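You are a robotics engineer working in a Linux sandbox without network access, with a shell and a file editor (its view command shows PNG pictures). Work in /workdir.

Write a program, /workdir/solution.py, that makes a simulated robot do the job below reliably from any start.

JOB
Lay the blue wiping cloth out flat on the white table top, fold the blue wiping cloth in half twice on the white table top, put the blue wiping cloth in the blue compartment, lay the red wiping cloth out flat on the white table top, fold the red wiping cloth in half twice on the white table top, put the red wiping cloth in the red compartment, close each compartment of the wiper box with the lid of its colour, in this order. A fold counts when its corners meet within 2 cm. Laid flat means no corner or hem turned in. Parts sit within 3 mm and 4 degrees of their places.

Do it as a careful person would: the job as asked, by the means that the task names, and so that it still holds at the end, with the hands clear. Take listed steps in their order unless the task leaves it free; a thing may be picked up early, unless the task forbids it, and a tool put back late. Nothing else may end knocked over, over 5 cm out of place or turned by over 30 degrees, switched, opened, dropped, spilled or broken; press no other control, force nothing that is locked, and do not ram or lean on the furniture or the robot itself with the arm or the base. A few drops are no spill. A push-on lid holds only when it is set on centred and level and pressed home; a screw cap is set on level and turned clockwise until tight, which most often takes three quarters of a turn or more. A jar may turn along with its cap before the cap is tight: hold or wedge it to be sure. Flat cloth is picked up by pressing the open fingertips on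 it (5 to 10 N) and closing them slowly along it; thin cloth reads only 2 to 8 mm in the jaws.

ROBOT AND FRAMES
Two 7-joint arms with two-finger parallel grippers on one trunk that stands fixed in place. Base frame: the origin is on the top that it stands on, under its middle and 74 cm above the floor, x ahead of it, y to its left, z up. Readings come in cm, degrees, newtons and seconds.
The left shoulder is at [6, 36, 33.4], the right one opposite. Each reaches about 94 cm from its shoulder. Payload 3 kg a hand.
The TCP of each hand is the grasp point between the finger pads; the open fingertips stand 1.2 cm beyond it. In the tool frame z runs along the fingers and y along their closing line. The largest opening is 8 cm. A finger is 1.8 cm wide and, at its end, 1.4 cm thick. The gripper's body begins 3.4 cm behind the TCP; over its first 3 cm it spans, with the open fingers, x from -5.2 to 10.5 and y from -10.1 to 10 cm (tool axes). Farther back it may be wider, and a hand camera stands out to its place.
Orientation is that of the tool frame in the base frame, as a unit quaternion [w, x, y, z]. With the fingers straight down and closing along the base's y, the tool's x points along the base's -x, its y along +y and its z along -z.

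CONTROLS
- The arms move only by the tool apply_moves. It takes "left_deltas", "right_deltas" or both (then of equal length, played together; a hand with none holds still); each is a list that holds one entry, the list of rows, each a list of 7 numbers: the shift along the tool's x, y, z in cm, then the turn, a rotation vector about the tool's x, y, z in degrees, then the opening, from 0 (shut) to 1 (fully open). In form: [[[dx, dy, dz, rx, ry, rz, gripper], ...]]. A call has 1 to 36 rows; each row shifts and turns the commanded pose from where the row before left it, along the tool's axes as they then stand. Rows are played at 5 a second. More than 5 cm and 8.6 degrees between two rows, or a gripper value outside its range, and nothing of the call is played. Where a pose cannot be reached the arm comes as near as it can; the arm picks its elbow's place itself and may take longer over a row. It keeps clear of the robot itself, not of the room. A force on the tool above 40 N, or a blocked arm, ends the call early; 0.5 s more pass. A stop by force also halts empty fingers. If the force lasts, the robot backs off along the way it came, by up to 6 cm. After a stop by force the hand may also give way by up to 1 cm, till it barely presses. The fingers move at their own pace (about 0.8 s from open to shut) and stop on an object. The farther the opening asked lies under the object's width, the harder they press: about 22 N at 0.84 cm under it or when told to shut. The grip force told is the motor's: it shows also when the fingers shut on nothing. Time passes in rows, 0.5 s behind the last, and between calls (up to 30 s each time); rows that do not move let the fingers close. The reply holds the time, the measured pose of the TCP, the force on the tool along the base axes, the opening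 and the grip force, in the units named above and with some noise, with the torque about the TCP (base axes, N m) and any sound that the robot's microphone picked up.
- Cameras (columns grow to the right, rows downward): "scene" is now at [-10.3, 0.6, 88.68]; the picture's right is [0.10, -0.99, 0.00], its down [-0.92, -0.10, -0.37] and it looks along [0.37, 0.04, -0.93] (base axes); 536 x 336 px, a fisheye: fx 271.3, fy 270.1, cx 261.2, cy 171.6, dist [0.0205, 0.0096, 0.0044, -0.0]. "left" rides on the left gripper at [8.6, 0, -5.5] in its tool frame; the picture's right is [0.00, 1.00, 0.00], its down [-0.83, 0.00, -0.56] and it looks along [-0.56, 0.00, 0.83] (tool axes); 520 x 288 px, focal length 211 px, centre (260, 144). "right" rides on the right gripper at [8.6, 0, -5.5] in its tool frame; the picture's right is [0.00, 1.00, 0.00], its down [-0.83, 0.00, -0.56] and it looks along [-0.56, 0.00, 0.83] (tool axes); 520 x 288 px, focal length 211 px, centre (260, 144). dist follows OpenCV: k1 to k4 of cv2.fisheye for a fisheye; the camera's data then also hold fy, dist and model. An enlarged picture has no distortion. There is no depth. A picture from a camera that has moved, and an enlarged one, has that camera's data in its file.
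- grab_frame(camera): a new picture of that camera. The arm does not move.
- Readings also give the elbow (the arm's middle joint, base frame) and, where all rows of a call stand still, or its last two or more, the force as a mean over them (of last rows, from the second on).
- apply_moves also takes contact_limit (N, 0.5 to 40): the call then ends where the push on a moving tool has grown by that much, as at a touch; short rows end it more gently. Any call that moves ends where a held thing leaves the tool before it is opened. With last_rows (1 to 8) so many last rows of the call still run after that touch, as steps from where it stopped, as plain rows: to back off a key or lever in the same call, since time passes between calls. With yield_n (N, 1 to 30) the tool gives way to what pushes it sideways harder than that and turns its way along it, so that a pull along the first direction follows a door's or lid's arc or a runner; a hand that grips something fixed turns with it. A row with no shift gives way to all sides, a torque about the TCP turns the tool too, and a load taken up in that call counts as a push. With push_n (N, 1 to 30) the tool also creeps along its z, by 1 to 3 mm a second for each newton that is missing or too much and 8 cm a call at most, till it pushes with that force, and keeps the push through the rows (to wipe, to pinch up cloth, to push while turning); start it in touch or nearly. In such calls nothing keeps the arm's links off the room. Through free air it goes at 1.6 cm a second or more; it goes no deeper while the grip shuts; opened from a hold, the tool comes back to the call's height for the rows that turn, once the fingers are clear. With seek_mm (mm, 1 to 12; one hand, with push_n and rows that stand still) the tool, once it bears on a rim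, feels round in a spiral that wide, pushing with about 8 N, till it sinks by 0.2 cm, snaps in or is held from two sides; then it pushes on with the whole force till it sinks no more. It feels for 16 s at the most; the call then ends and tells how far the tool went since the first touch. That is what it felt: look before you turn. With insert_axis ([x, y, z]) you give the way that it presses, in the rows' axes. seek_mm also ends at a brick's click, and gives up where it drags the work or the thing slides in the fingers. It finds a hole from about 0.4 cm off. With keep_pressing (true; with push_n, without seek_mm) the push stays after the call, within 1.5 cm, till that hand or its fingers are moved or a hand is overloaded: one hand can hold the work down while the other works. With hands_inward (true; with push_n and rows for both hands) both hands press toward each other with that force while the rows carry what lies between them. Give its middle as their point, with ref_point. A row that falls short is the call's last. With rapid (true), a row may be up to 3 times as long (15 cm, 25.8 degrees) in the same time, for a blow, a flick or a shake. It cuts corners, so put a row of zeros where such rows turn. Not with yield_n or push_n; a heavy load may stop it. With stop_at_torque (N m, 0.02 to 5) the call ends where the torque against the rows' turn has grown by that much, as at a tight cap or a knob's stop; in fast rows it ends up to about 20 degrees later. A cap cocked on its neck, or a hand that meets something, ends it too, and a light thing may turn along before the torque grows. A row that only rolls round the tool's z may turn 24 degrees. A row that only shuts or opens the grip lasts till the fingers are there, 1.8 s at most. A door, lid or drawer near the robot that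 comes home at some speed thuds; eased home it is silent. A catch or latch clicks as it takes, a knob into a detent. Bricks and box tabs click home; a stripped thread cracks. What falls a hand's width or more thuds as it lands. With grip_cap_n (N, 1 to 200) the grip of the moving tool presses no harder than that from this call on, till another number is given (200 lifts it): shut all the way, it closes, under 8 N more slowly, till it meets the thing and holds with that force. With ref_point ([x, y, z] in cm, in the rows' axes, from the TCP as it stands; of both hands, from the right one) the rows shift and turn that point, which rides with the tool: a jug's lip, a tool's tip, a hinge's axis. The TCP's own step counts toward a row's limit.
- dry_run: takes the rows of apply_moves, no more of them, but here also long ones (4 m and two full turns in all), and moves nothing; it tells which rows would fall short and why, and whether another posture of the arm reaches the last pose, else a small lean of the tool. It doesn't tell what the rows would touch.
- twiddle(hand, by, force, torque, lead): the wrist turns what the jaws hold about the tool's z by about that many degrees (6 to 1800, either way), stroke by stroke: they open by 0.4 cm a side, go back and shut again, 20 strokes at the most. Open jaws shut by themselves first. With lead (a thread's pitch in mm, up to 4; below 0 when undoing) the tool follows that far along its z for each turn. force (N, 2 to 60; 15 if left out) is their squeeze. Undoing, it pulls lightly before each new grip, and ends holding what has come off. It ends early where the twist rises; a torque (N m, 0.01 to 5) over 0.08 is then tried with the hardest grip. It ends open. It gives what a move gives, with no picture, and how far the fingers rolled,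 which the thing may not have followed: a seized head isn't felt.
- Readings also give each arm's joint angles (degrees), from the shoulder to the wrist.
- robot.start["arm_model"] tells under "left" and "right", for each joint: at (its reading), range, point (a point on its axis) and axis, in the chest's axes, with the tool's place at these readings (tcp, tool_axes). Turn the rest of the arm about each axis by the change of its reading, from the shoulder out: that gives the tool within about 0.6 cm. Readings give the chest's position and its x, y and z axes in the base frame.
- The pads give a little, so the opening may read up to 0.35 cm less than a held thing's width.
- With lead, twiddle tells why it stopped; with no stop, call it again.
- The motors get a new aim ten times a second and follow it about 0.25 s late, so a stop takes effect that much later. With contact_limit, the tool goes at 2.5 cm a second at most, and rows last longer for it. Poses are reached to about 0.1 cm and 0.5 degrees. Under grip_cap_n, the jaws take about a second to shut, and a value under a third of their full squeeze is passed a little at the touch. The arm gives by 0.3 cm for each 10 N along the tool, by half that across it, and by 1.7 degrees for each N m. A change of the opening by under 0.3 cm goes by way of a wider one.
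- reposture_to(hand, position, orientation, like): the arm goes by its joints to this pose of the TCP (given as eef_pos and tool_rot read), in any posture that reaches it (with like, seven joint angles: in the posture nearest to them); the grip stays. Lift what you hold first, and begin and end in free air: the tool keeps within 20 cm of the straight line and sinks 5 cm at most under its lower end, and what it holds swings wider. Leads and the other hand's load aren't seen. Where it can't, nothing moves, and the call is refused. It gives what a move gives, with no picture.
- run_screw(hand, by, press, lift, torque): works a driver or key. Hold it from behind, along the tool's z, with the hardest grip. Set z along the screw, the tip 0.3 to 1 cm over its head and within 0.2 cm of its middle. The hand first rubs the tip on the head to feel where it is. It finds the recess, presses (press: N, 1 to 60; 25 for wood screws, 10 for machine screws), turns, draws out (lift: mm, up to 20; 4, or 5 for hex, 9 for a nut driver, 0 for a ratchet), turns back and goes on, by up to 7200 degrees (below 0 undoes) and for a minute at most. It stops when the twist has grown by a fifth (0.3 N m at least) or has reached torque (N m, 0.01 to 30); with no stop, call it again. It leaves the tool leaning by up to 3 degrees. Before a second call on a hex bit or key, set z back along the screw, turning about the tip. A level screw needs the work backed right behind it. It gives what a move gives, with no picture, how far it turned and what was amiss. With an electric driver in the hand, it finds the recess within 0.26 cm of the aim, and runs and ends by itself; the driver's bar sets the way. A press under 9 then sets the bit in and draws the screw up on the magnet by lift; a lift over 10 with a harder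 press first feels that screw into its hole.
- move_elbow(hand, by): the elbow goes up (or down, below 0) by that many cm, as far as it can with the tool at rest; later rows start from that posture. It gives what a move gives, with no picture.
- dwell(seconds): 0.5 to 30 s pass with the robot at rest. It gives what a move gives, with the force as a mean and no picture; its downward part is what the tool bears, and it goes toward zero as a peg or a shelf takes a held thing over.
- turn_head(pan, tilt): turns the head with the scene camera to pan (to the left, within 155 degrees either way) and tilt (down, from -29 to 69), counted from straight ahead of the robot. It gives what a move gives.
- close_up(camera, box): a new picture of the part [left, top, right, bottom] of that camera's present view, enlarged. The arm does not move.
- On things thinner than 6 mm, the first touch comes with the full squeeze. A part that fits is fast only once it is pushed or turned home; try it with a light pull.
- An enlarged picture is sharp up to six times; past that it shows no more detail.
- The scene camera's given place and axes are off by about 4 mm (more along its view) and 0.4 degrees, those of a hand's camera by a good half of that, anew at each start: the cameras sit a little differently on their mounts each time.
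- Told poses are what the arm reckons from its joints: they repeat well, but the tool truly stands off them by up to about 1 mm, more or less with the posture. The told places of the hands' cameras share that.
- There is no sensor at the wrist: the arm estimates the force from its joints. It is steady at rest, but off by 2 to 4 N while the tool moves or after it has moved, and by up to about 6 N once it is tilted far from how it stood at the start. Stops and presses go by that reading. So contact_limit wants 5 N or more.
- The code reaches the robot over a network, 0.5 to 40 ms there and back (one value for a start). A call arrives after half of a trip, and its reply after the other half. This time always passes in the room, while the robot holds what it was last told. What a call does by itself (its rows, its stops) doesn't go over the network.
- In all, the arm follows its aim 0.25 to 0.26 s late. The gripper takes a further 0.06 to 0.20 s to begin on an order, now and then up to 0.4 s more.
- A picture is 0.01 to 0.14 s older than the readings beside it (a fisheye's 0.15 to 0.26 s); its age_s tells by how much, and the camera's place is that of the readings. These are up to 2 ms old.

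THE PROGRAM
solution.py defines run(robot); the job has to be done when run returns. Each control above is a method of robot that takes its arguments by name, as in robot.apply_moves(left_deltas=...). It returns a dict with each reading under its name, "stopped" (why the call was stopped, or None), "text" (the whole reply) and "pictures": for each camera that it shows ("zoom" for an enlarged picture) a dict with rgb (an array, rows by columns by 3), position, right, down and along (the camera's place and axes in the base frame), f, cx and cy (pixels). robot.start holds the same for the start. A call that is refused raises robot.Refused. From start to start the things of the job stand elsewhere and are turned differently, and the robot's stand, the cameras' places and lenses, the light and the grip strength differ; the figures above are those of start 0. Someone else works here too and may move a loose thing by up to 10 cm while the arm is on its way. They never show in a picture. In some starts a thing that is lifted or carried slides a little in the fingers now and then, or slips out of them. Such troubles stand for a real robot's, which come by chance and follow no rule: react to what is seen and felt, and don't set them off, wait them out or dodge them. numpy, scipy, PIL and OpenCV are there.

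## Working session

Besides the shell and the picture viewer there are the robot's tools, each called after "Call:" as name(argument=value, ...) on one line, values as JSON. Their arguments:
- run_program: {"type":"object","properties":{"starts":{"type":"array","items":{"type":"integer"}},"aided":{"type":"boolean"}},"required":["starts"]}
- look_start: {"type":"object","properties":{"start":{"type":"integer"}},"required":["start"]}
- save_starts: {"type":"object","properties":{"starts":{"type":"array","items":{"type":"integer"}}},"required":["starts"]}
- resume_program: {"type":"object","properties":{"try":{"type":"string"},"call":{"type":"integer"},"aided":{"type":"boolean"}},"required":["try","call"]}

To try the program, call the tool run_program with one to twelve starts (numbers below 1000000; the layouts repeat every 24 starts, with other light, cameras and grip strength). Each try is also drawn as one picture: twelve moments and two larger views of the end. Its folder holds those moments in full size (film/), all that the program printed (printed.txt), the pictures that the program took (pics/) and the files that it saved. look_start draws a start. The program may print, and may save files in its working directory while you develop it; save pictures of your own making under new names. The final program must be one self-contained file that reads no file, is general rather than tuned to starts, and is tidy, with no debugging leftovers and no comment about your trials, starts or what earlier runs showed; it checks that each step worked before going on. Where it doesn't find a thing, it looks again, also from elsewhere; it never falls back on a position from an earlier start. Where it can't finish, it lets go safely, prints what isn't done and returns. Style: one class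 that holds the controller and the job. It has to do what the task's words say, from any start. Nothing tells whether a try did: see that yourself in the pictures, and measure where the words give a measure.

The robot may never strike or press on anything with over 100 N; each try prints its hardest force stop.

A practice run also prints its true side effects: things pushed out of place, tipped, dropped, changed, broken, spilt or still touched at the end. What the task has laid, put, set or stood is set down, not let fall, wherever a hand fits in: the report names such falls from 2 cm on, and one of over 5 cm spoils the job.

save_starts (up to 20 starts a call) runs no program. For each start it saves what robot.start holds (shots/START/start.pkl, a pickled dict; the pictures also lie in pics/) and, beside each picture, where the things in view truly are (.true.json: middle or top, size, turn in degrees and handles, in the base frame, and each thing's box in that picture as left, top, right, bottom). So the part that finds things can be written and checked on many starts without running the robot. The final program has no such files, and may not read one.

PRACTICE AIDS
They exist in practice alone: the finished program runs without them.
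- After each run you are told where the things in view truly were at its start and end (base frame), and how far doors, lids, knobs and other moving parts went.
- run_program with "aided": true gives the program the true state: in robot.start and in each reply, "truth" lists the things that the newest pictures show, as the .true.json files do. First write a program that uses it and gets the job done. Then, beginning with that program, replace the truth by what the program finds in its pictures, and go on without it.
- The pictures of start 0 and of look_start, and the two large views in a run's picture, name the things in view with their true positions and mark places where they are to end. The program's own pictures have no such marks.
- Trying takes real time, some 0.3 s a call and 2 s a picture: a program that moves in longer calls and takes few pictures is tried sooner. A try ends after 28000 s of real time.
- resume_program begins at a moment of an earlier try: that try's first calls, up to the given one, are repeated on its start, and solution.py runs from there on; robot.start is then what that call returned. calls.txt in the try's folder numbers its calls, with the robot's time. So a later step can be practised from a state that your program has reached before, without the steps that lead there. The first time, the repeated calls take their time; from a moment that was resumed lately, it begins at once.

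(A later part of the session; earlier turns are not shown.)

Call:
run_program(starts=[7200,7202,7204,7206,7208,7210,7212,7214,7216,7218,7220,7222])

```text
start 7200: the program ran to its end; ended at 651 s after 325 calls; force stops 0; side effects: none; picture: runs/101_start7200/film.png
truly, at the start (base frame, cm): blue wiping cloth middle [46.9, -17.3, 1.9], its own corners [[46.6, -18.4, 0.1], [41.3, -10.5, 3.7], [46.6, -20.6, 1.6], [55.2, -24.3, 0.1]], 28% lying open; white table top top [19.5, 11.0, 0.0], turned 90.0 degrees; blue compartment top [48.3, 39.0, 0.4], turned 90.0 degrees; red wiping cloth middle [22.7, -24.1, 1.6], its own corners [[20.0, -35.4, 0.1], [25.0, -26.3, 0.1], [32.9, -14.7, 0.9], [12.3, -24.8, 0.1]], 31% lying open; red compartment top [28.7, 39.0, 0.4], turned 90.0 degrees; blue lid middle [23.8, 61.9, 1.8], turned -89.0 degrees; red lid middle [47.0, 64.1, 1.8], turned 88.0 degrees
truly, at the end (base frame, cm): white table top top [19.5, 11.0, 0.0], turned 90.0 degrees; red wiping cloth middle [28.4, 38.2, 0.9], its own corners [[21.7, 31.2, 1.5], [21.7, 31.2, 0.5], [21.7, 31.0, 0.6], [21.6, 30.9, 1.2]], 26% lying open; blue lid middle [48.4, 38.9, 6.1], turned -90.0 degrees; red lid middle [28.7, 39.0, 6.1], turned 90.0 degrees; wiper box middle [38.5, 39.0, 2.5], turned 90.0 degrees

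start 7202: the program ran to its end; ended at 732 s after 360 calls; force stops 7, the hardest at 41 N; side effects: none; picture: runs/101_start7202/film.png
truly, at the start (base frame, cm): blue wiping cloth middle [49.1, -14.5, 1.8], its own corners [[47.6, -16.9, 0.1], [41.6, -11.1, 3.1], [47.3, -19.9, 2.8], [58.6, -18.5, 0.1]], 23% lying open; white table top top [19.5, 11.0, 0.0], turned 90.0 degrees; blue compartment top [48.3, 39.0, 0.4], turned 90.0 degrees; red wiping cloth middle [25.4, -19.7, 1.7], its own corners [[23.8, -28.5, 0.1], [27.9, -21.3, 0.1], [33.6, -8.3, 0.1], [16.9, -22.9, 0.1]], 29% lying open; red compartment top [28.7, 39.0, 0.4], turned 90.0 degrees; blue lid middle [22.4, 62.9, 1.8], turned -64.0 degrees; red lid middle [49.1, 63.2, 1.8], turned 92.0 degrees
truly, at the end (base frame, cm): white table top top [19.5, 11.0, 0.0], turned 90.0 degrees; red wiping cloth middle [28.6, 37.7, 0.8], its own corners [[21.9, 30.6, 2.2], [21.8, 30.3, 1.2], [21.9, 30.4, 0.7], [21.9, 30.7, 0.5]], 26% lying open; blue lid middle [48.4, 39.0, 6.1], turned -90.0 degrees; red lid middle [28.7, 39.0, 6.1], turned 90.0 degrees; wiper box middle [38.5, 39.0, 2.5], turned 90.0 degrees

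start 7204: the program ran to its end; ended at 3326 s after 1643 calls; force stops 25, the hardest at 42 N; side effects: none; picture: runs/101_start7204/film.png
truly, at the start (base frame, cm): blue wiping cloth middle [47.4, -18.1, 1.9], its own corners [[46.9, -18.7, 0.1], [42.6, -7.7, 0.1], [44.3, -19.0, 5.0], [56.2, -20.0, 0.1]], 26% lying open; white table top top [19.5, 11.0, 0.0], turned 90.0 degrees; blue compartment top [48.3, 39.0, 0.4], turned 90.0 degrees; red wiping cloth middle [23.4, -16.2, 1.4], its own corners [[23.9, -26.2, 0.1], [26.6, -17.5, 0.1], [29.5, -3.4, 0.1], [12.9, -19.6, 0.1]], 32% lying open; red compartment top [28.7, 39.0, 0.4], turned 90.0 degrees; blue lid middle [15.4, 62.7, 1.8], turned 20.0 degrees; red lid middle [43.3, 73.7, 1.8], turned -37.0 degrees
truly, at the end (base frame, cm): blue wiping cloth middle [37.7, 1.2, 0.4], its own corners [[53.8, 11.2, 0.1], [28.1, 11.4, 2.8], [26.9, -10.8, 1.1], [48.7, -14.2, 0.1]], 79% lying open; white table top top [19.5, 11.0, 0.0], turned 90.0 degrees; blue compartment top [48.3, 39.0, 0.4], turned 90.0 degrees; red wiping cloth middle [49.1, -42.7, 2.5], its own corners [[48.4, -46.4, 0.1], [51.2, -31.0, 0.3], [58.7, -41.6, 0.1], [40.0, -42.9, 0.1]], 24% lying open; red compartment top [28.7, 39.0, 0.4], turned 90.0 degrees; red lid middle [43.3, 73.7, 1.8], turned -37.0 degrees; wiper box middle [38.5, 39.0, 2.5], turned 90.0 degrees
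Not done: flatten, fold and put away the blue cloth
Not done: flatten, fold and put away the red cloth
Not done: close the blue compartment
Not done: close the red compartment
Not done: see that the blue lid still sits

start 7206: the program ran to its end; ended at 632 s after 316 calls; force stops 3, the hardest at 40 N; side effects: none; picture: runs/101_start7206/film.png
truly, at the start (base frame, cm): blue wiping cloth middle [49.0, -28.7, 1.8], its own corners [[47.3, -29.2, 0.1], [47.6, -16.2, 0.1], [45.3, -31.6, 4.7], [56.8, -34.7, 0.1]], 30% lying open; white table top top [19.5, 11.0, 0.0], turned 90.0 degrees; blue compartment top [48.3, 39.0, 0.4], turned 90.0 degrees; red wiping cloth middle [26.1, -18.3, 1.4], its own corners [[24.0, -28.7, 0.1], [28.4, -20.6, 0.1], [35.6, -7.5, 0.1], [16.6, -20.6, 0.2]], 31% lying open; red compartment top [28.7, 39.0, 0.4], turned 90.0 degrees; blue lid middle [24.6, 59.6, 1.8], turned 90.0 degrees; red lid middle [47.2, 62.6, 1.8], turned 76.0 degrees; wiper box middle [38.5, 39.0, 2.5], turned 90.0 degrees
truly, at the end (base frame, cm): white table top top [19.5, 11.0, 0.0], turned 90.0 degrees; red wiping cloth middle [28.6, 37.9, 0.8], its own corners [[22.0, 30.7, 1.3], [21.9, 30.9, 0.5], [21.9, 30.5, 0.7], [21.9, 30.6, 1.1]], 25% lying open; blue lid middle [48.3, 39.0, 6.1], turned 90.0 degrees; red lid middle [28.7, 38.9, 6.1], turned 90.0 degrees; wiper box middle [38.5, 39.0, 2.5], turned 90.0 degrees

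start 7208: the program ran to its end; ended at 1126 s after 561 calls; force stops 6, the hardest at 40 N; side effects: none; picture: runs/101_start7208/film.png
truly, at the start (base frame, cm): blue wiping cloth middle [49.4, -22.5, 1.5], its own corners [[49.0, -22.1, 0.1], [46.5, -12.0, 0.1], [44.6, -23.9, 4.0], [59.6, -23.0, 0.1]], 26% lying open; white table top top [19.5, 11.0, 0.0], turned 90.0 degrees; blue compartment top [48.3, 39.0, 0.4], turned 90.0 degrees; red wiping cloth middle [23.2, -16.6, 1.7], its own corners [[28.0, -29.3, 2.1], [27.5, -17.7, 0.1], [28.5, -4.0, 0.1], [15.4, -14.8, 0.1]], 32% lying open; red compartment top [28.7, 39.0, 0.4], turned 90.0 degrees; blue lid middle [18.6, 61.5, 1.8], turned 81.0 degrees; red lid middle [43.3, 61.5, 1.8], turned 79.0 degrees
truly, at the end (base frame, cm): white table top top [19.5, 11.0, 0.0], turned 90.0 degrees; red wiping cloth middle [28.4, 37.8, 0.8], its own corners [[21.5, 30.9, 0.5], [21.6, 30.9, 0.7], [21.3, 30.6, 0.8], [21.7, 30.8, 1.4]], 25% lying open; blue lid middle [48.4, 39.0, 6.1], turned 90.0 degrees; red lid middle [28.8, 39.0, 6.1], turned 90.0 degrees; wiper box middle [38.5, 39.0, 2.5], turned 90.0 degrees

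start 7210: the program ran to its end; ended at 779 s after 396 calls; force stops 0; side effects: none; picture: runs/101_start7210/film.png
truly, at the start (base frame, cm): blue wiping cloth middle [51.0, -21.4, 1.7], its own corners [[49.7, -22.0, 0.1], [44.6, -13.9, 3.7], [49.7, -25.8, 2.6], [61.0, -27.6, 0.1]], 25% lying open; white table top top [19.5, 11.0, 0.0], turned 90.0 degrees; blue compartment top [48.3, 39.0, 0.4], turned 90.0 degrees; red wiping cloth middle [28.6, -22.0, 1.6], its own corners [[27.8, -31.8, 0.1], [30.9, -23.8, 0.1], [37.0, -11.1, 1.1], [18.5, -24.8, 0.1]], 29% lying open; red compartment top [28.7, 39.0, 0.4], turned 90.0 degrees; blue lid middle [19.6, 62.1, 1.8], turned -173.0 degrees; red lid middle [47.6, 71.6, 1.8], turned -130.0 degrees
truly, at the end (base frame, cm): white table top top [19.5, 11.0, 0.0], turned 90.0 degrees; red wiping cloth middle [28.6, 38.3, 0.8], its own corners [[22.6, 31.0, 2.3], [22.5, 30.8, 2.1], [22.4, 31.3, 1.3], [22.4, 31.4, 0.5]], 25% lying open; blue lid middle [48.4, 38.9, 6.1], turned 90.0 degrees; red lid middle [28.7, 38.9, 6.1], turned -90.0 degrees; wiper box middle [38.5, 39.0, 2.5], turned 90.0 degrees

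start 7212: the program ran to its end; ended at 632 s after 311 calls; force stops 4, the hardest at 40 N; side effects: none; picture: runs/101_start7212/film.png
truly, at the start (base frame, cm): blue wiping cloth middle [49.9, -23.0, 2.0], its own corners [[48.0, -23.5, 0.1], [48.6, -11.1, 0.1], [47.5, -26.8, 3.6], [58.3, -29.4, 0.1]], 25% lying open; white table top top [19.5, 11.0, 0.0], turned 90.0 degrees; blue compartment top [48.3, 39.0, 0.4], turned 90.0 degrees; red wiping cloth middle [21.9, -19.0, 1.4], its own corners [[25.6, -29.7, 0.1], [24.2, -20.0, 0.1], [24.7, -5.1, 0.1], [11.4, -25.3, 0.1]], 34% lying open; red compartment top [28.7, 39.0, 0.4], turned 90.0 degrees; blue lid middle [17.4, 62.9, 1.8], turned 95.0 degrees; red lid middle [45.8, 62.6, 1.8], turned -177.0 degrees
truly, at the end (base frame, cm): white table top top [19.5, 11.0, 0.0], turned 90.0 degrees; red wiping cloth middle [28.7, 38.1, 0.8], its own corners [[22.2, 30.7, 0.7], [22.4, 30.5, 1.0], [22.3, 30.8, 1.5], [22.2, 31.1, 0.5]], 26% lying open; blue lid middle [48.3, 39.1, 6.1], turned 90.0 degrees; red lid middle [28.6, 39.0, 6.1], turned 90.0 degrees; wiper box middle [38.5, 39.0, 2.5], turned 90.0 degrees

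start 7214: the program ran to its end; ended at 836 s after 399 calls; force stops 4, the hardest at 40 N; side effects: none; picture: runs/101_start7214/film.png
truly, at the start (base frame, cm): blue wiping cloth middle [50.4, -18.5, 2.0], its own corners [[49.4, -19.1, 0.1], [43.7, -11.5, 4.1], [47.4, -22.1, 4.9], [60.1, -23.0, 0.1]], 24% lying open; white table top top [19.5, 11.0, 0.0], turned 90.0 degrees; blue compartment top [48.3, 39.0, 0.4], turned 90.0 degrees; red wiping cloth middle [25.6, -22.5, 1.6], its own corners [[23.4, -32.6, 0.1], [27.4, -24.4, 0.1], [35.1, -12.6, 0.4], [16.7, -25.0, 0.1]], 27% lying open; red compartment top [28.7, 39.0, 0.4], turned 90.0 degrees; blue lid middle [22.4, 63.8, 1.8], turned 88.0 degrees; red lid middle [49.8, 63.8, 1.8], turned 89.0 degrees; wiper box middle [38.5, 39.0, 2.5], turned 90.0 degrees
truly, at the end (base frame, cm): white table top top [19.5, 11.0, 0.0], turned 90.0 degrees; red wiping cloth middle [28.3, 37.6, 0.8], its own corners [[21.6, 30.6, 1.7], [21.9, 30.4, 0.5], [22.2, 30.3, 0.6], [21.8, 30.5, 1.6]], 26% lying open; blue lid middle [48.2, 39.0, 6.1], turned 90.0 degrees; red lid middle [28.7, 39.0, 6.1], turned 90.0 degrees; wiper box middle [38.5, 39.0, 2.5], turned 90.0 degrees

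start 7216: the program ran to its end; ended at 1104 s after 536 calls; force stops 11, the hardest at 40 N; side effects: none; picture: runs/101_start7216/film.png
truly, at the start (base frame, cm): blue wiping cloth middle [48.5, -25.9, 1.8], its own corners [[47.6, -27.8, 0.1], [44.1, -15.1, 0.1], [46.3, -31.5, 1.8], [55.8, -33.2, 0.1]], 26% lying open; white table top top [19.5, 11.0, 0.0], turned 90.0 degrees; blue compartment top [48.3, 39.0, 0.4], turned 90.0 degrees; red wiping cloth middle [25.9, -16.7, 1.5], its own corners [[24.9, -26.0, 0.1], [28.0, -18.2, 0.1], [34.8, -6.1, 0.8], [15.2, -19.2, 0.1]], 31% lying open; red compartment top [28.7, 39.0, 0.4], turned 90.0 degrees; blue lid middle [18.9, 64.5, 1.8], turned 89.0 degrees; red lid middle [43.0, 61.5, 1.8], turned 85.0 degrees
truly, at the end (base frame, cm): white table top top [19.5, 11.0, 0.0], turned 90.0 degrees; red wiping cloth middle [28.4, 38.6, 0.9], its own corners [[21.8, 30.9, 0.9], [21.6, 32.3, 0.7], [21.5, 32.2, 0.5], [21.8, 31.2, 1.7]], 27% lying open; blue lid middle [48.3, 39.1, 6.1], turned 90.0 degrees; red lid middle [28.7, 38.9, 6.1], turned 90.0 degrees; wiper box middle [38.5, 39.0, 2.5], turned 90.0 degrees

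start 7218: the program ran to its end; ended at 3259 s after 1579 calls; force stops 17, the hardest at 40 N; side effects: none; picture: runs/101_start7218/film.png
truly, at the start (base frame, cm): blue wiping cloth middle [50.0, -21.9, 1.8], its own corners [[48.2, -23.4, 0.1], [42.3, -17.9, 3.0], [46.3, -26.2, 4.1], [59.8, -25.7, 0.1]], 23% lying open; white table top top [19.5, 6.0, 0.0], turned 90.0 degrees; blue compartment top [48.3, 34.0, 0.4], turned 90.0 degrees; red wiping cloth middle [27.4, -21.9, 1.5], its own corners [[26.3, -31.5, 0.1], [30.1, -24.1, 0.1], [35.2, -10.4, 0.1], [16.8, -22.9, 0.3]], 31% lying open; red compartment top [28.7, 34.0, 0.4], turned 90.0 degrees; blue lid middle [21.3, 57.2, 1.8], turned 71.0 degrees; red lid middle [48.8, 57.0, 1.8], turned 89.0 degrees
truly, at the end (base frame, cm): blue wiping cloth middle [48.3, 33.3, 0.8], its own corners [[41.8, 26.0, 0.7], [41.8, 26.0, 0.5], [41.9, 25.7, 1.7], [41.8, 25.8, 1.0]], 26% lying open; white table top top [19.5, 6.0, 0.0], turned 90.0 degrees; red wiping cloth middle [28.1, 33.9, 0.9], its own corners [[21.3, 26.7, 0.5], [21.0, 28.3, 2.0], [21.2, 26.5, 1.3], [21.5, 26.7, 1.1]], 25% lying open; blue lid middle [48.4, 34.0, 6.1], turned 90.0 degrees; red lid middle [28.8, 34.0, 6.1], turned 90.0 degrees; wiper box middle [38.5, 34.0, 2.5], turned 90.0 degrees

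start 7220: the program ran to its end; ended at 616 s after 310 calls; force stops 0; side effects: none; picture: runs/101_start7220/film.png
truly, at the start (base frame, cm): blue wiping cloth middle [48.6, -24.5, 1.9], its own corners [[46.3, -26.5, 0.1], [47.1, -14.0, 0.1], [46.5, -29.6, 3.6], [55.9, -31.4, 0.1]], 24% lying open; white table top top [19.5, 11.0, 0.0], turned 90.0 degrees; blue compartment top [48.3, 39.0, 0.4], turned 90.0 degrees; red wiping cloth middle [21.6, -19.4, 1.5], its own corners [[20.7, -28.6, 0.1], [24.6, -20.9, 0.1], [30.0, -7.3, 1.7], [10.3, -22.0, 0.2]], 31% lying open; red compartment top [28.7, 39.0, 0.4], turned 90.0 degrees; blue lid middle [22.6, 61.0, 1.8], turned 98.0 degrees; red lid middle [46.4, 63.3, 1.8], turned 90.0 degrees
truly, at the end (base frame, cm): white table top top [19.5, 11.0, 0.0], turned 90.0 degrees; red wiping cloth middle [28.4, 38.2, 0.9], its own corners [[20.6, 31.5, 0.8], [21.7, 31.3, 1.7], [21.0, 31.7, 0.5], [21.2, 31.7, 0.7]], 25% lying open; blue lid middle [48.4, 39.0, 6.1], turned 90.0 degrees; red lid middle [28.7, 39.0, 6.1], turned 90.0 degrees; wiper box middle [38.5, 39.0, 2.5], turned 90.0 degrees

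start 7222: the program ran to its end; ended at 1153 s after 584 calls; force stops 8, the hardest at 40 N; side effects: none; picture: runs/101_start7222/film.png
truly, at the start (base frame, cm): blue wiping cloth middle [48.5, -16.1, 2.2], its own corners [[46.5, -19.5, 0.1], [43.4, -10.6, 2.3], [47.2, -21.1, 3.5], [54.1, -25.8, 0.1]], 22% lying open; white table top top [19.5, 11.0, 0.0], turned 90.0 degrees; blue compartment top [48.3, 39.0, 0.4], turned 90.0 degrees; red wiping cloth middle [24.7, -24.1, 1.8], its own corners [[22.0, -35.3, 0.1], [23.8, -24.5, 0.1], [33.3, -12.6, 0.1], [13.7, -22.8, 0.2]], 33% lying open; red compartment top [28.7, 39.0, 0.4], turned 90.0 degrees; blue lid middle [17.0, 62.0, 1.8], turned -8.0 degrees; red lid middle [42.8, 62.0, 1.8], turned 96.0 degrees
truly, at the end (base frame, cm): white table top top [19.5, 11.0, 0.0], turned 90.0 degrees; red wiping cloth middle [28.5, 37.9, 0.9], its own corners [[22.0, 30.5, 1.2], [21.9, 30.5, 1.0], [22.3, 30.5, 0.7], [22.3, 30.7, 0.6]], 25% lying open; blue lid middle [48.4, 38.9, 6.1], turned -90.0 degrees; red lid middle [28.8, 38.9, 6.1], turned 90.0 degrees; wiper box middle [38.5, 39.0, 2.5], turned 90.0 degrees
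```

```bash
cd /workdir && cat core.py
```

```text
"""Flatten, fold and stow two wiping cloths, then close the wiper box with its two lids.

Each cloth is looked at before every step, and its shape tells which step is due: open it up, spread it from a hem,
fold it once, fold it again, or take it to its compartment. A step that has not worked is thereby done over.
Lengths are in cm and angles in degrees, in the base frame.
"""
import re
from contextlib import suppress
from itertools import chain, product
from types import SimpleNamespace

import cv2
import numpy as np
from scipy.spatial.transform import Rotation

HANDS = ("right", "left")
COLOURS = ("blue", "red")
SIDE = {"right": -1, "left": 1}
SHOULDER = {"right": np.array([6.0, -36.0]), "left": np.array([6.0, 36.0])}
PARK = {"right": (53, -44), "left": (47, 62)}
REST_POSTURE = [-15, 10, 0, 135, 0, 35, -105]
AHEAD, LEFT = np.eye(2)
WAYS = np.array([(1, 0), (0, 1), (-1, 0), (0, -1)])
CELL = 5.0                      # side of one square of the check; a cloth has six by six of them
OPENING, RIM, PITCH = 18.4, 5.0, 19.6       # a compartment: inner side, wall height, distance to the other one
LID, LID_TOP, SEATED = 19.0, 0.95, 5.25     # a lid: side, height of its plate on the table and on the box
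TOUCH = 1.4                     # height of the TCP when the fingertips meet one layer of cloth
GIVE = 0.03                     # how far an arm gives along its tool, cm for each newton
JUT = 2.1                       # how far the spine of a folded cloth is slid out past the table to be taken
EMPTY = 0.08                    # shut jaws that read less than this hold nothing
ROUNDS = 90                     # steps that are tried on one cloth before it is given up
# How far from the two ends of a hem it is pinched, in the order of choice.
HEM_INSETS = ((4.7, 4.7), (3.5, 3.5), (2.3, 2.3), (6, 2.3), (2.3, 6), (8, 2.3), (2.3, 8))
# The way of the TCP that trails a hanging cloth out on the table: distance before the end, and height.
TRAIL = ((46.5, 39), (39, 35.8), (30, 29), (19.5, 20.5), (11.2, 12.7), (5.5, 6), (3, 2.7), (0, 2.7))
# The way of the right TCP that turns a cloth folded once until one end juts out past the table: x, y, yaw, lean.
SWING = ((-11, 0, 0, 20), (-11, 0, 22, 20), (-11, 0, 45, 20), (-9, 0, 68, 15), (-4, 0, 90, 10), (0.5, -0.5, 90, 10))
# The way of the outer fingertips that scoop up that end: distance past the table, height, and opening of the jaws.
SCOOP = ((3.5, 4, 8), (3.5, -3.6, 8), (0.5, -3.6, 8), (0.5, -1, 5), (0.5, 0.4, 3.5), (0.1, 0.9, 0))
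# The way of the TCPs that turn it over like a page: distance past the table, height and lean.
PAGE = ((5, 4, 15), (8.3, 6, 5), (5, 9, 5), (0.5, 11.5, 0), (-4.5, 12.5, -5), (-9.5, 10.5, -15))
# The way of the TCP that lays a folded cloth into a compartment: distance past its middle, and height.
STOW_LAY = ((-24, 4.5), (-18, 4.5), (-12, 9.5), (-7, 9.5), (-2, 8), (3.2, 5.3), (2.4, 3.3))


def unit(vector):
    return np.asarray(vector, float) / (np.linalg.norm(vector) + 1e-9)


def across(vector):
    return np.array([-vector[1], vector[0]])


def bearing(vector):
    return np.degrees(np.arctan2(vector[1], vector[0]))


def heading(degrees):
    return np.array([np.cos(np.radians(degrees)), np.sin(np.radians(degrees))])


def nearest_turn(angle, to, period):
    return (angle - to + period / 2) % period - period / 2 + to


def disc(size):
    return cv2.getStructuringElement(cv2.MORPH_ELLIPSE, (int(size) | 1, int(size) | 1))


def pose(xy=(np.nan, np.nan), z=np.nan, yaw=np.nan, lean=(np.nan, np.nan), gap=np.nan):
    """A waypoint; what is left out stays as it is. lean tips the wrist that way, in degrees."""
    return np.array([*xy, z, yaw, *lean, gap], float)


def attitude(waypoint):
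    """The tool's orientation at a waypoint: fingers down, turned by yaw, then leant."""
    return (Rotation.from_rotvec([-waypoint[5], waypoint[4], 0], degrees=True)
            * Rotation.from_euler("z", waypoint[3], degrees=True) * Rotation.from_quat([0, 1, 0, 0]))


class WiperJob:
    """The controller of the robot and the job that it does."""

    def __init__(self, robot):
        self.robot = robot
        self.state = dict(robot.start)
        self.aim = {hand: pose(yaw=0, gap=8) for hand in HANDS}
        for hand in HANDS:
            self.adopt_pose(hand)
        self.scene = None                   # the newest picture of the scene camera
        self.scene_shift = np.zeros(2)      # error of the scene camera on the table, from the hand cameras
        self.hand_errors = {hand: np.zeros(3) for hand in HANDS}    # of each hand's camera, along its own axes
        self.seats = {}                     # where each compartment was last seen
        self.lids, self.lid_rests = {}, {}  # where each lid was last set down, and where it lay at first
        self.table_end = None               # x of the far edge of the table
        self.held_edge = np.zeros(2)        # the way that the edge last held points, as the cloth was laid down
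        self.chance = np.random.default_rng(0)      # varies the choice among pinches that are about as good

    @property
    def box_side(self):
        """y of the box wall that faces the cloths."""
        return min(seat.middle[1] for seat in self.seats.values()) - PITCH / 2

    @property
    def lane(self):
        """y of the middle of the place where cloths are worked."""
        return self.box_side - 31

    # ------------------------------------------------------------------ motion

    def call(self, control, **arguments):
        reply = getattr(self.robot, control)(**arguments)
        self.state.update(reply)
        return reply

    def position(self, hand):
        return np.array(self.state[hand + "_eef_pos"], float)

    def width(self, hand):
        return self.state[hand + "_gripper_width"]

    def adopt_pose(self, hand):
        """Take the measured pose as the one that the next rows start from."""
        turn = Rotation.from_quat(np.roll(self.state[hand + "_tool_rot"], -1))
        up = turn.apply([0, 0, -1])
        lean = unit(up[:2]) * np.degrees(np.arccos(min(1.0, up[2])))
        upright = Rotation.from_rotvec([lean[1], -lean[0], 0], degrees=True) * turn
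        yaw = nearest_turn(bearing(upright.apply([-1, 0, 0])), self.aim[hand][3], 360)
        place = self.position(hand)
        self.aim[hand] = pose(place[:2], place[2], yaw, lean, self.aim[hand][6])

    def move(self, paths, step=4.8, hold=0, **options):
        """Lead the hands through their waypoints in step with each other; tell whether they arrived."""
        tracks = {hand: [self.aim[hand]] for hand in paths}
        for index in range(max(map(len, paths.values()))):
            goals, count = {}, 1
            for hand, path in paths.items():
                last, goal = tracks[hand][-1], path[min(index, len(path) - 1)]
                goals[hand] = np.where(np.isnan(goal), last, goal)
                change = goals[hand] - last
                count = max(count, np.linalg.norm(change[:3]) / step, np.linalg.norm(change[3:6]) / 7.5,
                            -change[6] / (2.5 * step))
            for hand, track in tracks.items():
                track.extend(np.linspace(track[-1], goals[hand], int(np.ceil(count)) + 1)[1:])
        tracks = {hand: np.array(track + track[-1:] * hold) for hand, track in tracks.items()}
        while True:
            done, stopped = self.play({hand: track[:37] for hand, track in tracks.items()}, options)
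            tracks = {hand: track[done:] for hand, track in tracks.items()}
            if stopped and not ("left the tool" in stopped and self.holding(paths)):
                return False
            if all(len(track) == 1 for track in tracks.values()):
                return True
            if stopped:         # only a spare pleat has slid out of the jaws
                return self.move({hand: track[1:] for hand, track in tracks.items()}, step, **options)

    def play(self, tracks, options):
        """Play one call's worth of poses; give the number of rows done, and the reason if they ended short."""
        rows = {hand + "_deltas": [[[*attitude(a).inv().apply(b[:3] - a[:3]).tolist(),
                                     *(attitude(a).inv() * attitude(b)).as_rotvec(degrees=True).tolist(),
                                     float(np.clip(b[6] / 8, 0, 1))] for a, b in zip(track, track[1:])]]
                for hand, track in tracks.items()}
        stopped = self.call("apply_moves", **rows, **options)["stopped"]
        last_row = re.search(r"row (\d+)", stopped or "")
        done = min(int(last_row[1]) if last_row else 36, *(len(track) - 1 for track in tracks.values()))
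        short = [hand for hand, track in tracks.items() if np.linalg.norm(track[-1, :3] - self.position(hand)) > 1.5]
        for hand, track in tracks.items():
            self.aim[hand] = track[done]
            if stopped or hand in short:
                self.adopt_pose(hand)
        return done, stopped or ("fell short" if short else None)

    @staticmethod
    def easy_lean(hand, xy):
        """Near its own shoulder an arm reaches the table only with the wrist leant outward, by that many degrees."""
        return np.clip(2.5 * (33 - np.linalg.norm(xy - SHOULDER[hand])), 0, 38)

    def arc(self, hand, goal, clear):
        """Waypoints that lift a hand to a clear height and swing it round its shoulder to the goal."""
        start = self.aim[hand].copy()
        start[2] = max(start[2], clear)
        goal = np.where(np.isnan(goal), start, goal)
        first, last = start[:2] - SHOULDER[hand], goal[:2] - SHOULDER[hand]
        shares = np.linspace(0, 1, 2 + int(abs(bearing(last) - bearing(first)) // 25))
        path = [start + share * (goal - start) for share in shares]
        for share, point in zip(shares, path):
            reach = np.interp(share, [0, 1], [np.linalg.norm(first), np.linalg.norm(last)])
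            point[:2] = SHOULDER[hand] + reach * heading(np.interp(share, [0, 1], [bearing(first), bearing(last)]))
        return path

    def travel(self, goals, clear=10):
        """Go through free air. Rows are steps, so a long way ends a little off; the next ones start from the true place."""
        arrived = self.move({hand: self.arc(hand, goal, clear) for hand, goal in goals.items()})
        for hand in goals:
            self.aim[hand][:3] = self.position(hand)
        return arrived

    def park(self):
        """Take both open hands out of the scene camera's way, with the elbows in their rest posture."""
        self.let_go()
        goals = {hand: pose(PARK[hand], 17, -90 * SIDE[hand], (0, 0), 4) for hand in HANDS}
        away = {hand: goal for hand, goal in goals.items() if np.abs(self.aim[hand] - goal).max() > 1}
        if away and not self.travel(away):
            for hand in away:       # an arm that is caught near the trunk comes free outward
                outward = unit(self.aim[hand][:2] - SHOULDER[hand])
                self.move({hand: [pose(SHOULDER[hand] + 50 * outward, 17, lean=(0, 0))]})
                self.travel({hand: goals[hand]})
        for hand, goal in goals.items():
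            astray = np.linalg.norm(self.position(hand) - goal[:3]) > 2
            if (astray or abs(self.state[hand + "_joint angles"][2]) > 20) and self.position(hand)[2] > RIM + 8:
                with suppress(self.robot.Refused):
                    self.call("reposture_to", hand=hand, position=goal[:3].tolist(),
                              orientation=np.roll(attitude(goal).as_quat(), 1).tolist(), like=REST_POSTURE)
                    self.aim[hand] = goal
                    self.adopt_pose(hand)

    # ------------------------------------------------------------------ pictures

    @staticmethod
    def project(camera, points):
        rays = np.asarray(points, float) - camera["position"]
        x, y, z = rays @ camera["right"], rays @ camera["down"], rays @ camera["along"]
        if camera.get("model") == "fisheye":
            radius = np.hypot(x, y) + 1e-9
            angle = np.arctan2(radius, z)
            scale = angle * np.polyval([*camera["dist"][::-1], 1], angle ** 2) / radius
        else:
            scale = 1 / np.maximum(z, 1e-3)
        return np.stack([camera["cx"] + camera["f"] * x * scale,
                         camera["cy"] + camera.get("fy", camera["f"]) * y * scale], -1)

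    def picture(self, name, box=None):
        """A new picture, enlarged if a part is given, with the known error of its camera taken out."""
        if box is None:
            camera = dict(self.call("grab_frame", camera=name)["pictures"][name])
        else:
            camera = dict(self.call("close_up", camera=name, box=[int(value) for value in box])["pictures"]["zoom"])
        axes = [camera[key] for key in ("right", "down", "along")]
        camera["position"] = camera["position"] + self.hand_errors.get(name, np.zeros(3)) @ axes
        return camera

    def enlarge(self, name, camera, outline, margin):
        """A new picture of the part of that camera's view in which this outline on the table lies."""
        pixels = self.project(camera, np.c_[outline, np.zeros(len(outline))])
        size = np.array(camera["rgb"].shape[1::-1])
        half = min(np.ptp(pixels, axis=0).max() / 2 + margin, size[1] / 2)
        middle = np.clip((pixels.min(0) + pixels.max(0)) / 2, half, size - half)
        return self.picture(name, (*(middle - half), *(middle + half)))

    def centre_camera(self, hand):
        """The two fingers mirror each other: where their axis lies in the picture tells how far aside the camera sits."""
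        camera = self.picture(hand)
        column, row = self.project(camera, self.position(hand))
        band = camera["rgb"][int(row) - 12:int(row) + 25].astype(np.float32).mean(2)
        edges = np.abs(cv2.Sobel(np.log(band + 10), -1, 1, 0))
        match = cv2.matchTemplate(edges[:, 110:-110], cv2.flip(edges[:, 140:-140], 1), cv2.TM_CCOEFF_NORMED)
        axis = (edges.shape[1] - 1 + match.argmax() - 30) / 2
        depth = (self.position(hand) - camera["position"]) @ camera["along"]
        self.hand_errors[hand][0] += (column - axis) * depth / camera["f"]

    def top_view(self, camera, low, high, scale, height=0.2, shift=(0, 0)):
        """The picture drawn onto a level plane; columns run along x and rows along y, scale a cm."""
        x, y = np.meshgrid(*(np.arange(low[k], high[k], 1 / scale) - shift[k] for k in (0, 1)))
        pixels = self.project(camera, np.stack([x, y, np.full_like(x, height)], -1)).astype(np.float32)
        image = cv2.remap(np.ascontiguousarray(camera["rgb"]), pixels, None, cv2.INTER_LINEAR)
        image = cv2.GaussianBlur(image.astype(np.float32), (0, 0), 0.07 * scale)
        bright = image.max(2)
        table = (bright - image.min(2) < 0.25 * bright) & (bright > 30)
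        white = np.median(image[table & (bright >= np.median(bright[table]))], 0) if table.any() else 160
        return SimpleNamespace(image=image / white, low=np.asarray(low, float), scale=scale, height=height)
< truncated lines 271-866 >
...       view = self.top_view(camera, seat.middle - 11, seat.middle + 11, 10, 1.3)
        pad = self.read_cloth(view, colour) and self.read_pad(view)
        if not pad:
            return False
        walls = np.transpose([heading(seat.angle), heading(seat.angle + 90)])
        bright = view.image.min(2)
        white = np.argwhere((bright > 1.95 * np.median(bright[view.plain > 0])).T) / view.scale + view.low
        from_wall = OPENING / 2 - np.abs((white - seat.middle) @ walls).max(1)
        white = white[(from_wall > -0.6) & (np.abs(from_wall - 0.3) > 0.35)]       # the foot of the walls is pale too
        corners = pad.middle + 7.5 * (WAYS + np.roll(WAYS, 1, 0)) @ pad.axes
        return (np.percentile(np.abs((white - pad.middle) @ pad.axes.T), 99.95) < 8.9
                and np.abs((corners - seat.middle) @ walls).max() < OPENING / 2 + 1.3)

    def fetch_back(self, colour):
        """Lift a cloth that has come undone out of its compartment and bring it back to the work place."""
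        seat = self.seats[colour]
        lean = self.easy_lean("left", seat.middle)
        spot = seat.middle - 2 * self.chance.random() * LEFT
        grasp = pose(spot, 12, seat.angle - 40, 1.2 * lean * heading(seat.angle - 40), 6)
        if self.pinch({"left": grasp}, thickness=0.5 + lean / 100):
            self.move({"left": [pose(z=15), pose(spot + 8 * AHEAD, 40, lean=(20, 0)),
                                pose((self.table_end - 20, self.lane), lean=(0, 0))]}, step=2.5)

    # ------------------------------------------------------------------ box and lids

    def fit_square(self, view, layer, middle, angle, side, edges=(0, 90, 180, 270)):
        """Settle a square onto the edges where a layer falls off outward; None unless they are all there."""
        turns, alongs = (grid.ravel() for grid in np.meshgrid(edges, np.linspace(-7, 7, 11), indexing="ij"))
        for reach in (2.5, 1.0, 0.5):
            outward, sideways = heading(angle + turns).T, heading(angle + turns + 90).T
            depths = np.arange(-reach, reach, 0.025)
            points = middle + (side / 2 + depths[:, None, None]) * outward + alongs[:, None] * sideways
            profiles = np.mean([self.sample(view, layer, points + slide * sideways)
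                                for slide in np.arange(-0.6, 0.7, 0.1)], 0)
            falls = profiles[:-8] - profiles[8:]
            offsets = depths[falls.argmax(0) + 4]
            effects = np.c_[outward, -np.radians(alongs), np.full(len(turns), 0.5)]
            change = np.zeros(4)
            for tolerance in (2, 1, 0.5, 0.25, 0.12, 0.06, 0.06):
                weights = 1 / np.hypot(tolerance, offsets - effects @ change)
                change = np.linalg.lstsq(effects * weights[:, None], offsets * weights, rcond=None)[0]
            middle, angle, side = middle + change[:2], angle + change[2], side + change[3]
        seen = (np.abs(offsets - effects @ change) < 0.2) & (falls.max(0) > 0.04)
        whole = seen.reshape(len(edges), -1).mean(1).min() > 0.5
        return SimpleNamespace(middle=middle, angle=angle, side=side) if whole else None

    def look_down(self, xy, z=21, yaw=0):
        """A picture of the left hand's camera from straight above that point."""
        self.move({"left": self.arc("left", pose(xy + 4 * heading(yaw), z, yaw, 34 * heading(yaw), 8), 15)}, hold=2)
        return self.picture("left")

    def read_seat(self, camera, guess):
        """The opening of a compartment, which is darker than its rim."""
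        view = self.top_view(camera, guess.middle - 14, guess.middle + 14, 20, RIM)
        seat = self.fit_square(view, -view.image.min(2), guess.middle, guess.angle, OPENING)
        return seat if seat and abs(seat.side - OPENING) < 0.6 else None

    def side_view(self, camera, height):
        """A top view of the part of the table where the box and the lids are."""
        return self.top_view(camera, (0, self.lane + 10), (self.table_end + 10, self.lane + 100), 5, height)

    def seats_in_sight(self, camera, colour):
        """Rough places of the squares of that colour that are about as large as a compartment."""
        view = self.side_view(camera, 1)
        squares = map(cv2.minAreaRect, self.outlines(view, self.painted(view, colour, 0.15), 150))
        return [SimpleNamespace(middle=np.array(middle), angle=nearest_turn(angle, 0, 90))
                for middle, sides, angle in squares if 16 < min(sides) and max(sides) < 25]

    def lids_in_sight(self, camera, colour):
        """Rough places of the lids of that colour, known by their handles: dark bars with the colour all round them."""
        view = self.side_view(camera, 4)
        painted, lids = self.painted(view, colour, 0.15), []
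        for outline in self.outlines(view, 1 - painted, 5):
            middle, sides, angle = cv2.minAreaRect(outline)
            ring = middle + 6.5 * heading(np.arange(0, 360, 10)).T
            if 4.5 < max(sides) < 11 and min(sides) < 5 and self.sample(view, painted, ring).mean() > 0.85:
                lids.append(SimpleNamespace(middle=np.array(middle), angle=angle + 90 * (sides[1] > sides[0]),
                                            side=LID, colour=colour, top=None))
        return lids

    def search(self, finder, colour):
        """Look over the box and what lies beside it, from one place after the other."""
        for x, y in ((36, 24), (28, 38), (46, 36), (36, 8)):
            yield from finder(self.look_down(np.array([x, self.box_side + y]), 38), colour)

    def find_seat(self, colour):
        """The exact place of an open compartment, or None."""
        for guess in chain([self.seats[colour]], self.search(self.seats_in_sight, colour)):
            seat = self.read_seat(self.look_down(guess.middle), guess)
            if seat:
                self.seats[colour] = seat
                return seat
        return None

    def calibrate(self):
        """See one compartment from opposite turns of the hand: what differs is the error of its camera."""
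        for hand in HANDS:
            self.centre_camera(hand)
        seat = self.find_seat("blue")
        cameras = [self.look_down(seat.middle, yaw=yaw) for yaw in (90, -90)] if seat else []
        seen = [self.read_seat(camera, seat) for camera in cameras]
        if seen and all(seen):
            error = (seen[1].middle - seen[0].middle) / 2
            nearer = (cameras[0]["position"][2] - RIM) * (1 - 2 * OPENING / (seen[0].side + seen[1].side))
            self.hand_errors["left"] += [error @ cameras[0]["right"][:2], error @ cameras[0]["down"][:2], nearer]

    def measure_edge(self):
        """Find the far edge of the table from close by; that also tells how far off the scene camera saw it."""
        rough = np.array([self.table_end, self.lane + 20])
        self.table_end = self.far_edge(self.look_down(rough - 3 * AHEAD), rough - (5, 15), rough + (5, 15), 20)
        self.scene_shift[0] = self.table_end - rough[0]

    def read_lid(self, camera, colour, guess, height, edges=(0, 90, 180, 270)):
        """The exact place of a lid, with the height of its plate from how large it looks."""
        view = self.top_view(camera, guess.middle - 15, guess.middle + 15, 20, height)
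        chroma = view.image[..., 2 * (colour == "blue")] - view.image[..., 1]
        lid = self.fit_square(view, chroma, guess.middle, guess.angle, guess.side, edges)
        if lid:
            place = camera["position"] + (np.r_[lid.middle, height] - camera["position"]) * LID / lid.side
            lid.middle, lid.top, lid.colour = place[:2], place[2], colour
        return lid

    def find_lid(self, colour, near=None):
        """A lid as seen from straight above it, or None. One that lies aslant is no square and has no known height."""
        for guess in chain(filter(None, [near]), self.search(self.lids_in_sight, colour)):
            above = guess.middle
            for _ in range(3):
                camera = self.look_down(above)
                lids = self.lids_in_sight(camera, colour)
                if not lids:
                    break
                if np.linalg.norm(lids[0].middle - above) < 3:
                    return self.read_lid(camera, colour, lids[0], 3) or lids[0]
                above = lids[0].middle
        return None

    @staticmethod
    def lid_grip(place, top, gap):
        """The pose on the handle of a lid at that place; the wrist leans along the handle, away from the shoulder."""
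        yaw = nearest_turn(place.angle, bearing(place.middle - SHOULDER["left"]) - 5, 180)
        return pose(place.middle, top + 1.95, yaw, 28 * heading(yaw), gap)

    def held_lid(self, colour):
        """Where the lid in the hand is, by the three edges that the hand's camera sees; None if it is not level."""
        aim = self.aim["left"]
        guess = SimpleNamespace(middle=aim[:2], angle=aim[3], side=LID)
        return self.read_lid(self.picture("left"), colour, guess, aim[2] - 1.95, edges=(90, 180, 270))

    def take_lid(self, lid):
        """Grip a lid by its handle; where its height is not known, the fingertips feel for it."""
        if not self.travel({"left": self.lid_grip(lid, (lid.top or RIM + 3) + 5, 5)}, 15):
            return False
        grip = self.lid_grip(lid, lid.top or LID_TOP, 5)
        arrived = self.move({"left": [grip]}, step=1, contact_limit=12 if lid.top else 6)
        return (arrived or not lid.top) and self.move({"left": [pose(gap=0)]}) and 1 < self.width("left") < 2.5

    def move_lid(self, lid, place, top):
        """Carry a lid over that place, trim it, press it down there lightly and let it go."""
        over = self.lid_grip(place, RIM + 4, 0)
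        if self.take_lid(lid) and self.move({"left": self.arc("left", over, self.aim["left"][2] + 8.6)}, step=2.5):
            self.move({"left": [self.lid_grip(place, top + 2, 0)]}, step=1.5, hold=1, contact_limit=12)
            held = self.held_lid(lid.colour)
            trim = place.middle - held.middle if held else 0
            self.move({"left": [pose(place.middle + trim, top + 3.4), pose(z=top + 1.55)]}, step=0.25, contact_limit=10)
        self.move({"left": [pose(gap=5), pose(), pose(z=15)]}, step=2.5)

    def close(self, colour):
        """Set the lid on its compartment until it is seen to sit there, centred and home."""
        for _ in range(12):
            lid = self.find_lid(colour, self.lids.get(colour))
            if not lid:
                return False
            if lid.top and lid.top < 3:
                self.lid_rests.setdefault(colour, lid)
                place, top = self.find_seat(colour), SEATED
                lid = self.find_lid(colour, lid)
            elif lid.top and np.abs([*(lid.middle - self.seats[colour].middle), lid.top - SEATED]).max() < 0.25:
                return True
            else:           # it lies aslant, or sits badly and hides its seat, so it goes back to the table first
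                place, top = self.lid_rests.get(colour), LID_TOP
            if not lid or not place:
                return False
            self.move_lid(lid, place, top)
            self.lids[colour] = place
        return False

    # ------------------------------------------------------------------ the job

    def put_away(self, colour, other):
        """Look at the cloth and take the step that its shape calls for, until it lies in its compartment."""
        misses = clearings = turn_overs = 0
        areas = []                              # how much of the table the cloth covered before each smoothing
        folds, stroked = 0, False               # a shape counts as folded only if the steps before have led to it
        self.held_edge = LEFT
        for _ in range(ROUNDS):
            self.park()
            cloth = self.find_cloth(colour)
            if not cloth:
                if misses > 4:
                    return False
                self.fetch_back(colour)
                misses, folds = misses + 1, 0
                continue
            if other and clearings < 4 and self.clear_work_place(other, cloth):
                clearings += 1
                continue
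            stuck = misses % 4 == 3
            flat = not stuck and self.fits(cloth, (6, 6), 1.75 if stroked else 1.35, 2.0)
            stroked = not flat and not stroked and self.fits(cloth, (6, 6), 2.3, 2.0) and self.stroke(cloth)
            if stroked:
                continue
            flat = flat and self.crease_grasps(cloth)
            if flat and turn_overs < 2 and self.corner_shortfall(cloth) > 1.6:
                flat, turn_overs = False, turn_overs + 1
            pad = folds == 2 and not stuck and cloth.area < 280 and self.neat_pad(cloth)
            strip = folds and not stuck and self.jutting_strip(cloth)
            if pad and (abs(pad.jut - JUT) > 0.7 or abs(bearing(pad.way)) > 6):
                worked = self.slide_to_edge(pad)
            elif pad:
                worked = self.stow(pad)
                if worked and self.lies_stowed(colour):
                    return True
            elif strip:
                worked, folds = self.fold_again(strip, colour), 2
            elif flat:
                worked, folds, turn_overs = self.fold_once(cloth), 1, 0
            else:
                self.park()
                areas = [cloth.area] if folds else areas + [cloth.area]
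                if len(areas) > 1 and 650 < areas[-1] < areas[-2] + 15:
                    self.held_edge = np.zeros(2)        # a hem that is turned in falls open only if it hangs lowest
                if len(areas) > 4 and max(areas[-4:]) < areas[-5] + 60:
                    stuck, areas = True, []
                worked, folds = self.smooth(cloth, stuck, misses % 4), 0
            misses = 0 if worked else misses + 1
        return False

    def get_ready(self):
        """Clear the view, find the box and true up the hand cameras."""
        self.park()
        for pan in (0, 25, -15, 45):
            self.call("turn_head", pan=pan, tilt=58)
            if self.survey():
                self.calibrate()
                self.measure_edge()
                return True
        return False

    def run(self):
        steps = [("find the wiper box", self.get_ready),
                 ("flatten, fold and put away the blue cloth", self.put_away, "blue", "red"),
                 ("flatten, fold and put away the red cloth", self.put_away, "red", None),
                 ("close the blue compartment", self.close, "blue"),
                 ("close the red compartment", self.close, "red"),
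                 ("see that the blue lid still sits", self.close, "blue")]
        try:
            while steps and steps[0][1](*steps[0][2:]):
                steps.pop(0)
        except self.robot.Refused as refusal:
            print("The robot refused a move:", refusal)
        self.park()
        for name, *_ in steps:
            print("Not done:", name)


def run(robot):
    WiperJob(robot).run()
```

```bash
cd /workdir && cat tools/padpics.py; ls runs/101_start7204; ls runs/101_start7204/pics | wc -l; head -30 runs/101_start7204/calls.txt; nproc
```

```text
import sys; sys.path.insert(0,'/workdir/tools'); from off import *
import re
def pics(d):
    fs=[f for f in sorted(glob.glob(d+'/pics/*.png'),key=lambda f:int(f.split('/')[-1].split('_')[0])) if '/000_' not in f]
    ks=[int(l.split()[0]) for l in open(d+'/calls.txt') if l.split()[-1] in('grab_frame','close_up')]
    assert len(ks)==len(fs),(d,len(ks),len(fs))
    return dict(zip(ks,fs))
def events(run,key):
    for d in sorted(glob.glob(f'/workdir/runs/{run}_*')):
        P=pics(d)
        for l in open(d+'/log.txt'):
            if key in l:
                m=re.search(r'all \S+ (\[\[.*\]\])',l); k=int(l.split()[0][1:])
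                yield d,k,P,l,np.array(json.loads(m[1])) if m else None
def grid(ims,n):
    ims=ims+[ims[0]*0]*(-len(ims)%n); cv2.imwrite('/workdir/view/s.png',np.vstack([np.hstack(ims[i:i+n]) for i in range(0,len(ims),n)]))
calls.txt
film
film.png
pics
printed.txt
solution.py
696
1 3.9 s apply_moves
2 5.2 s turn_head
3 5.2 s grab_frame
4 5.2 s grab_frame
5 5.2 s grab_frame
6 9.9 s apply_moves
7 9.9 s grab_frame
8 13.9 s apply_moves
9 13.9 s grab_frame
10 20.2 s apply_moves
11 20.2 s grab_frame
12 24.3 s apply_moves
13 24.3 s grab_frame
14 28.8 s apply_moves
15 31.1 s reposture_to
16 31.1 s grab_frame
17 31.1 s close_up
18 36.3 s apply_moves
19 36.3 s grab_frame
20 36.3 s grab_frame
21 37.6 s apply_moves
22 38.7 s apply_moves
23 39.4 s apply_moves
24 47.2 s apply_moves
25 47.9 s apply_moves
26 51.4 s apply_moves
27 56.5 s apply_moves
28 58.2 s apply_moves
29 60.5 s apply_moves
30 64.3 s apply_moves
2
```

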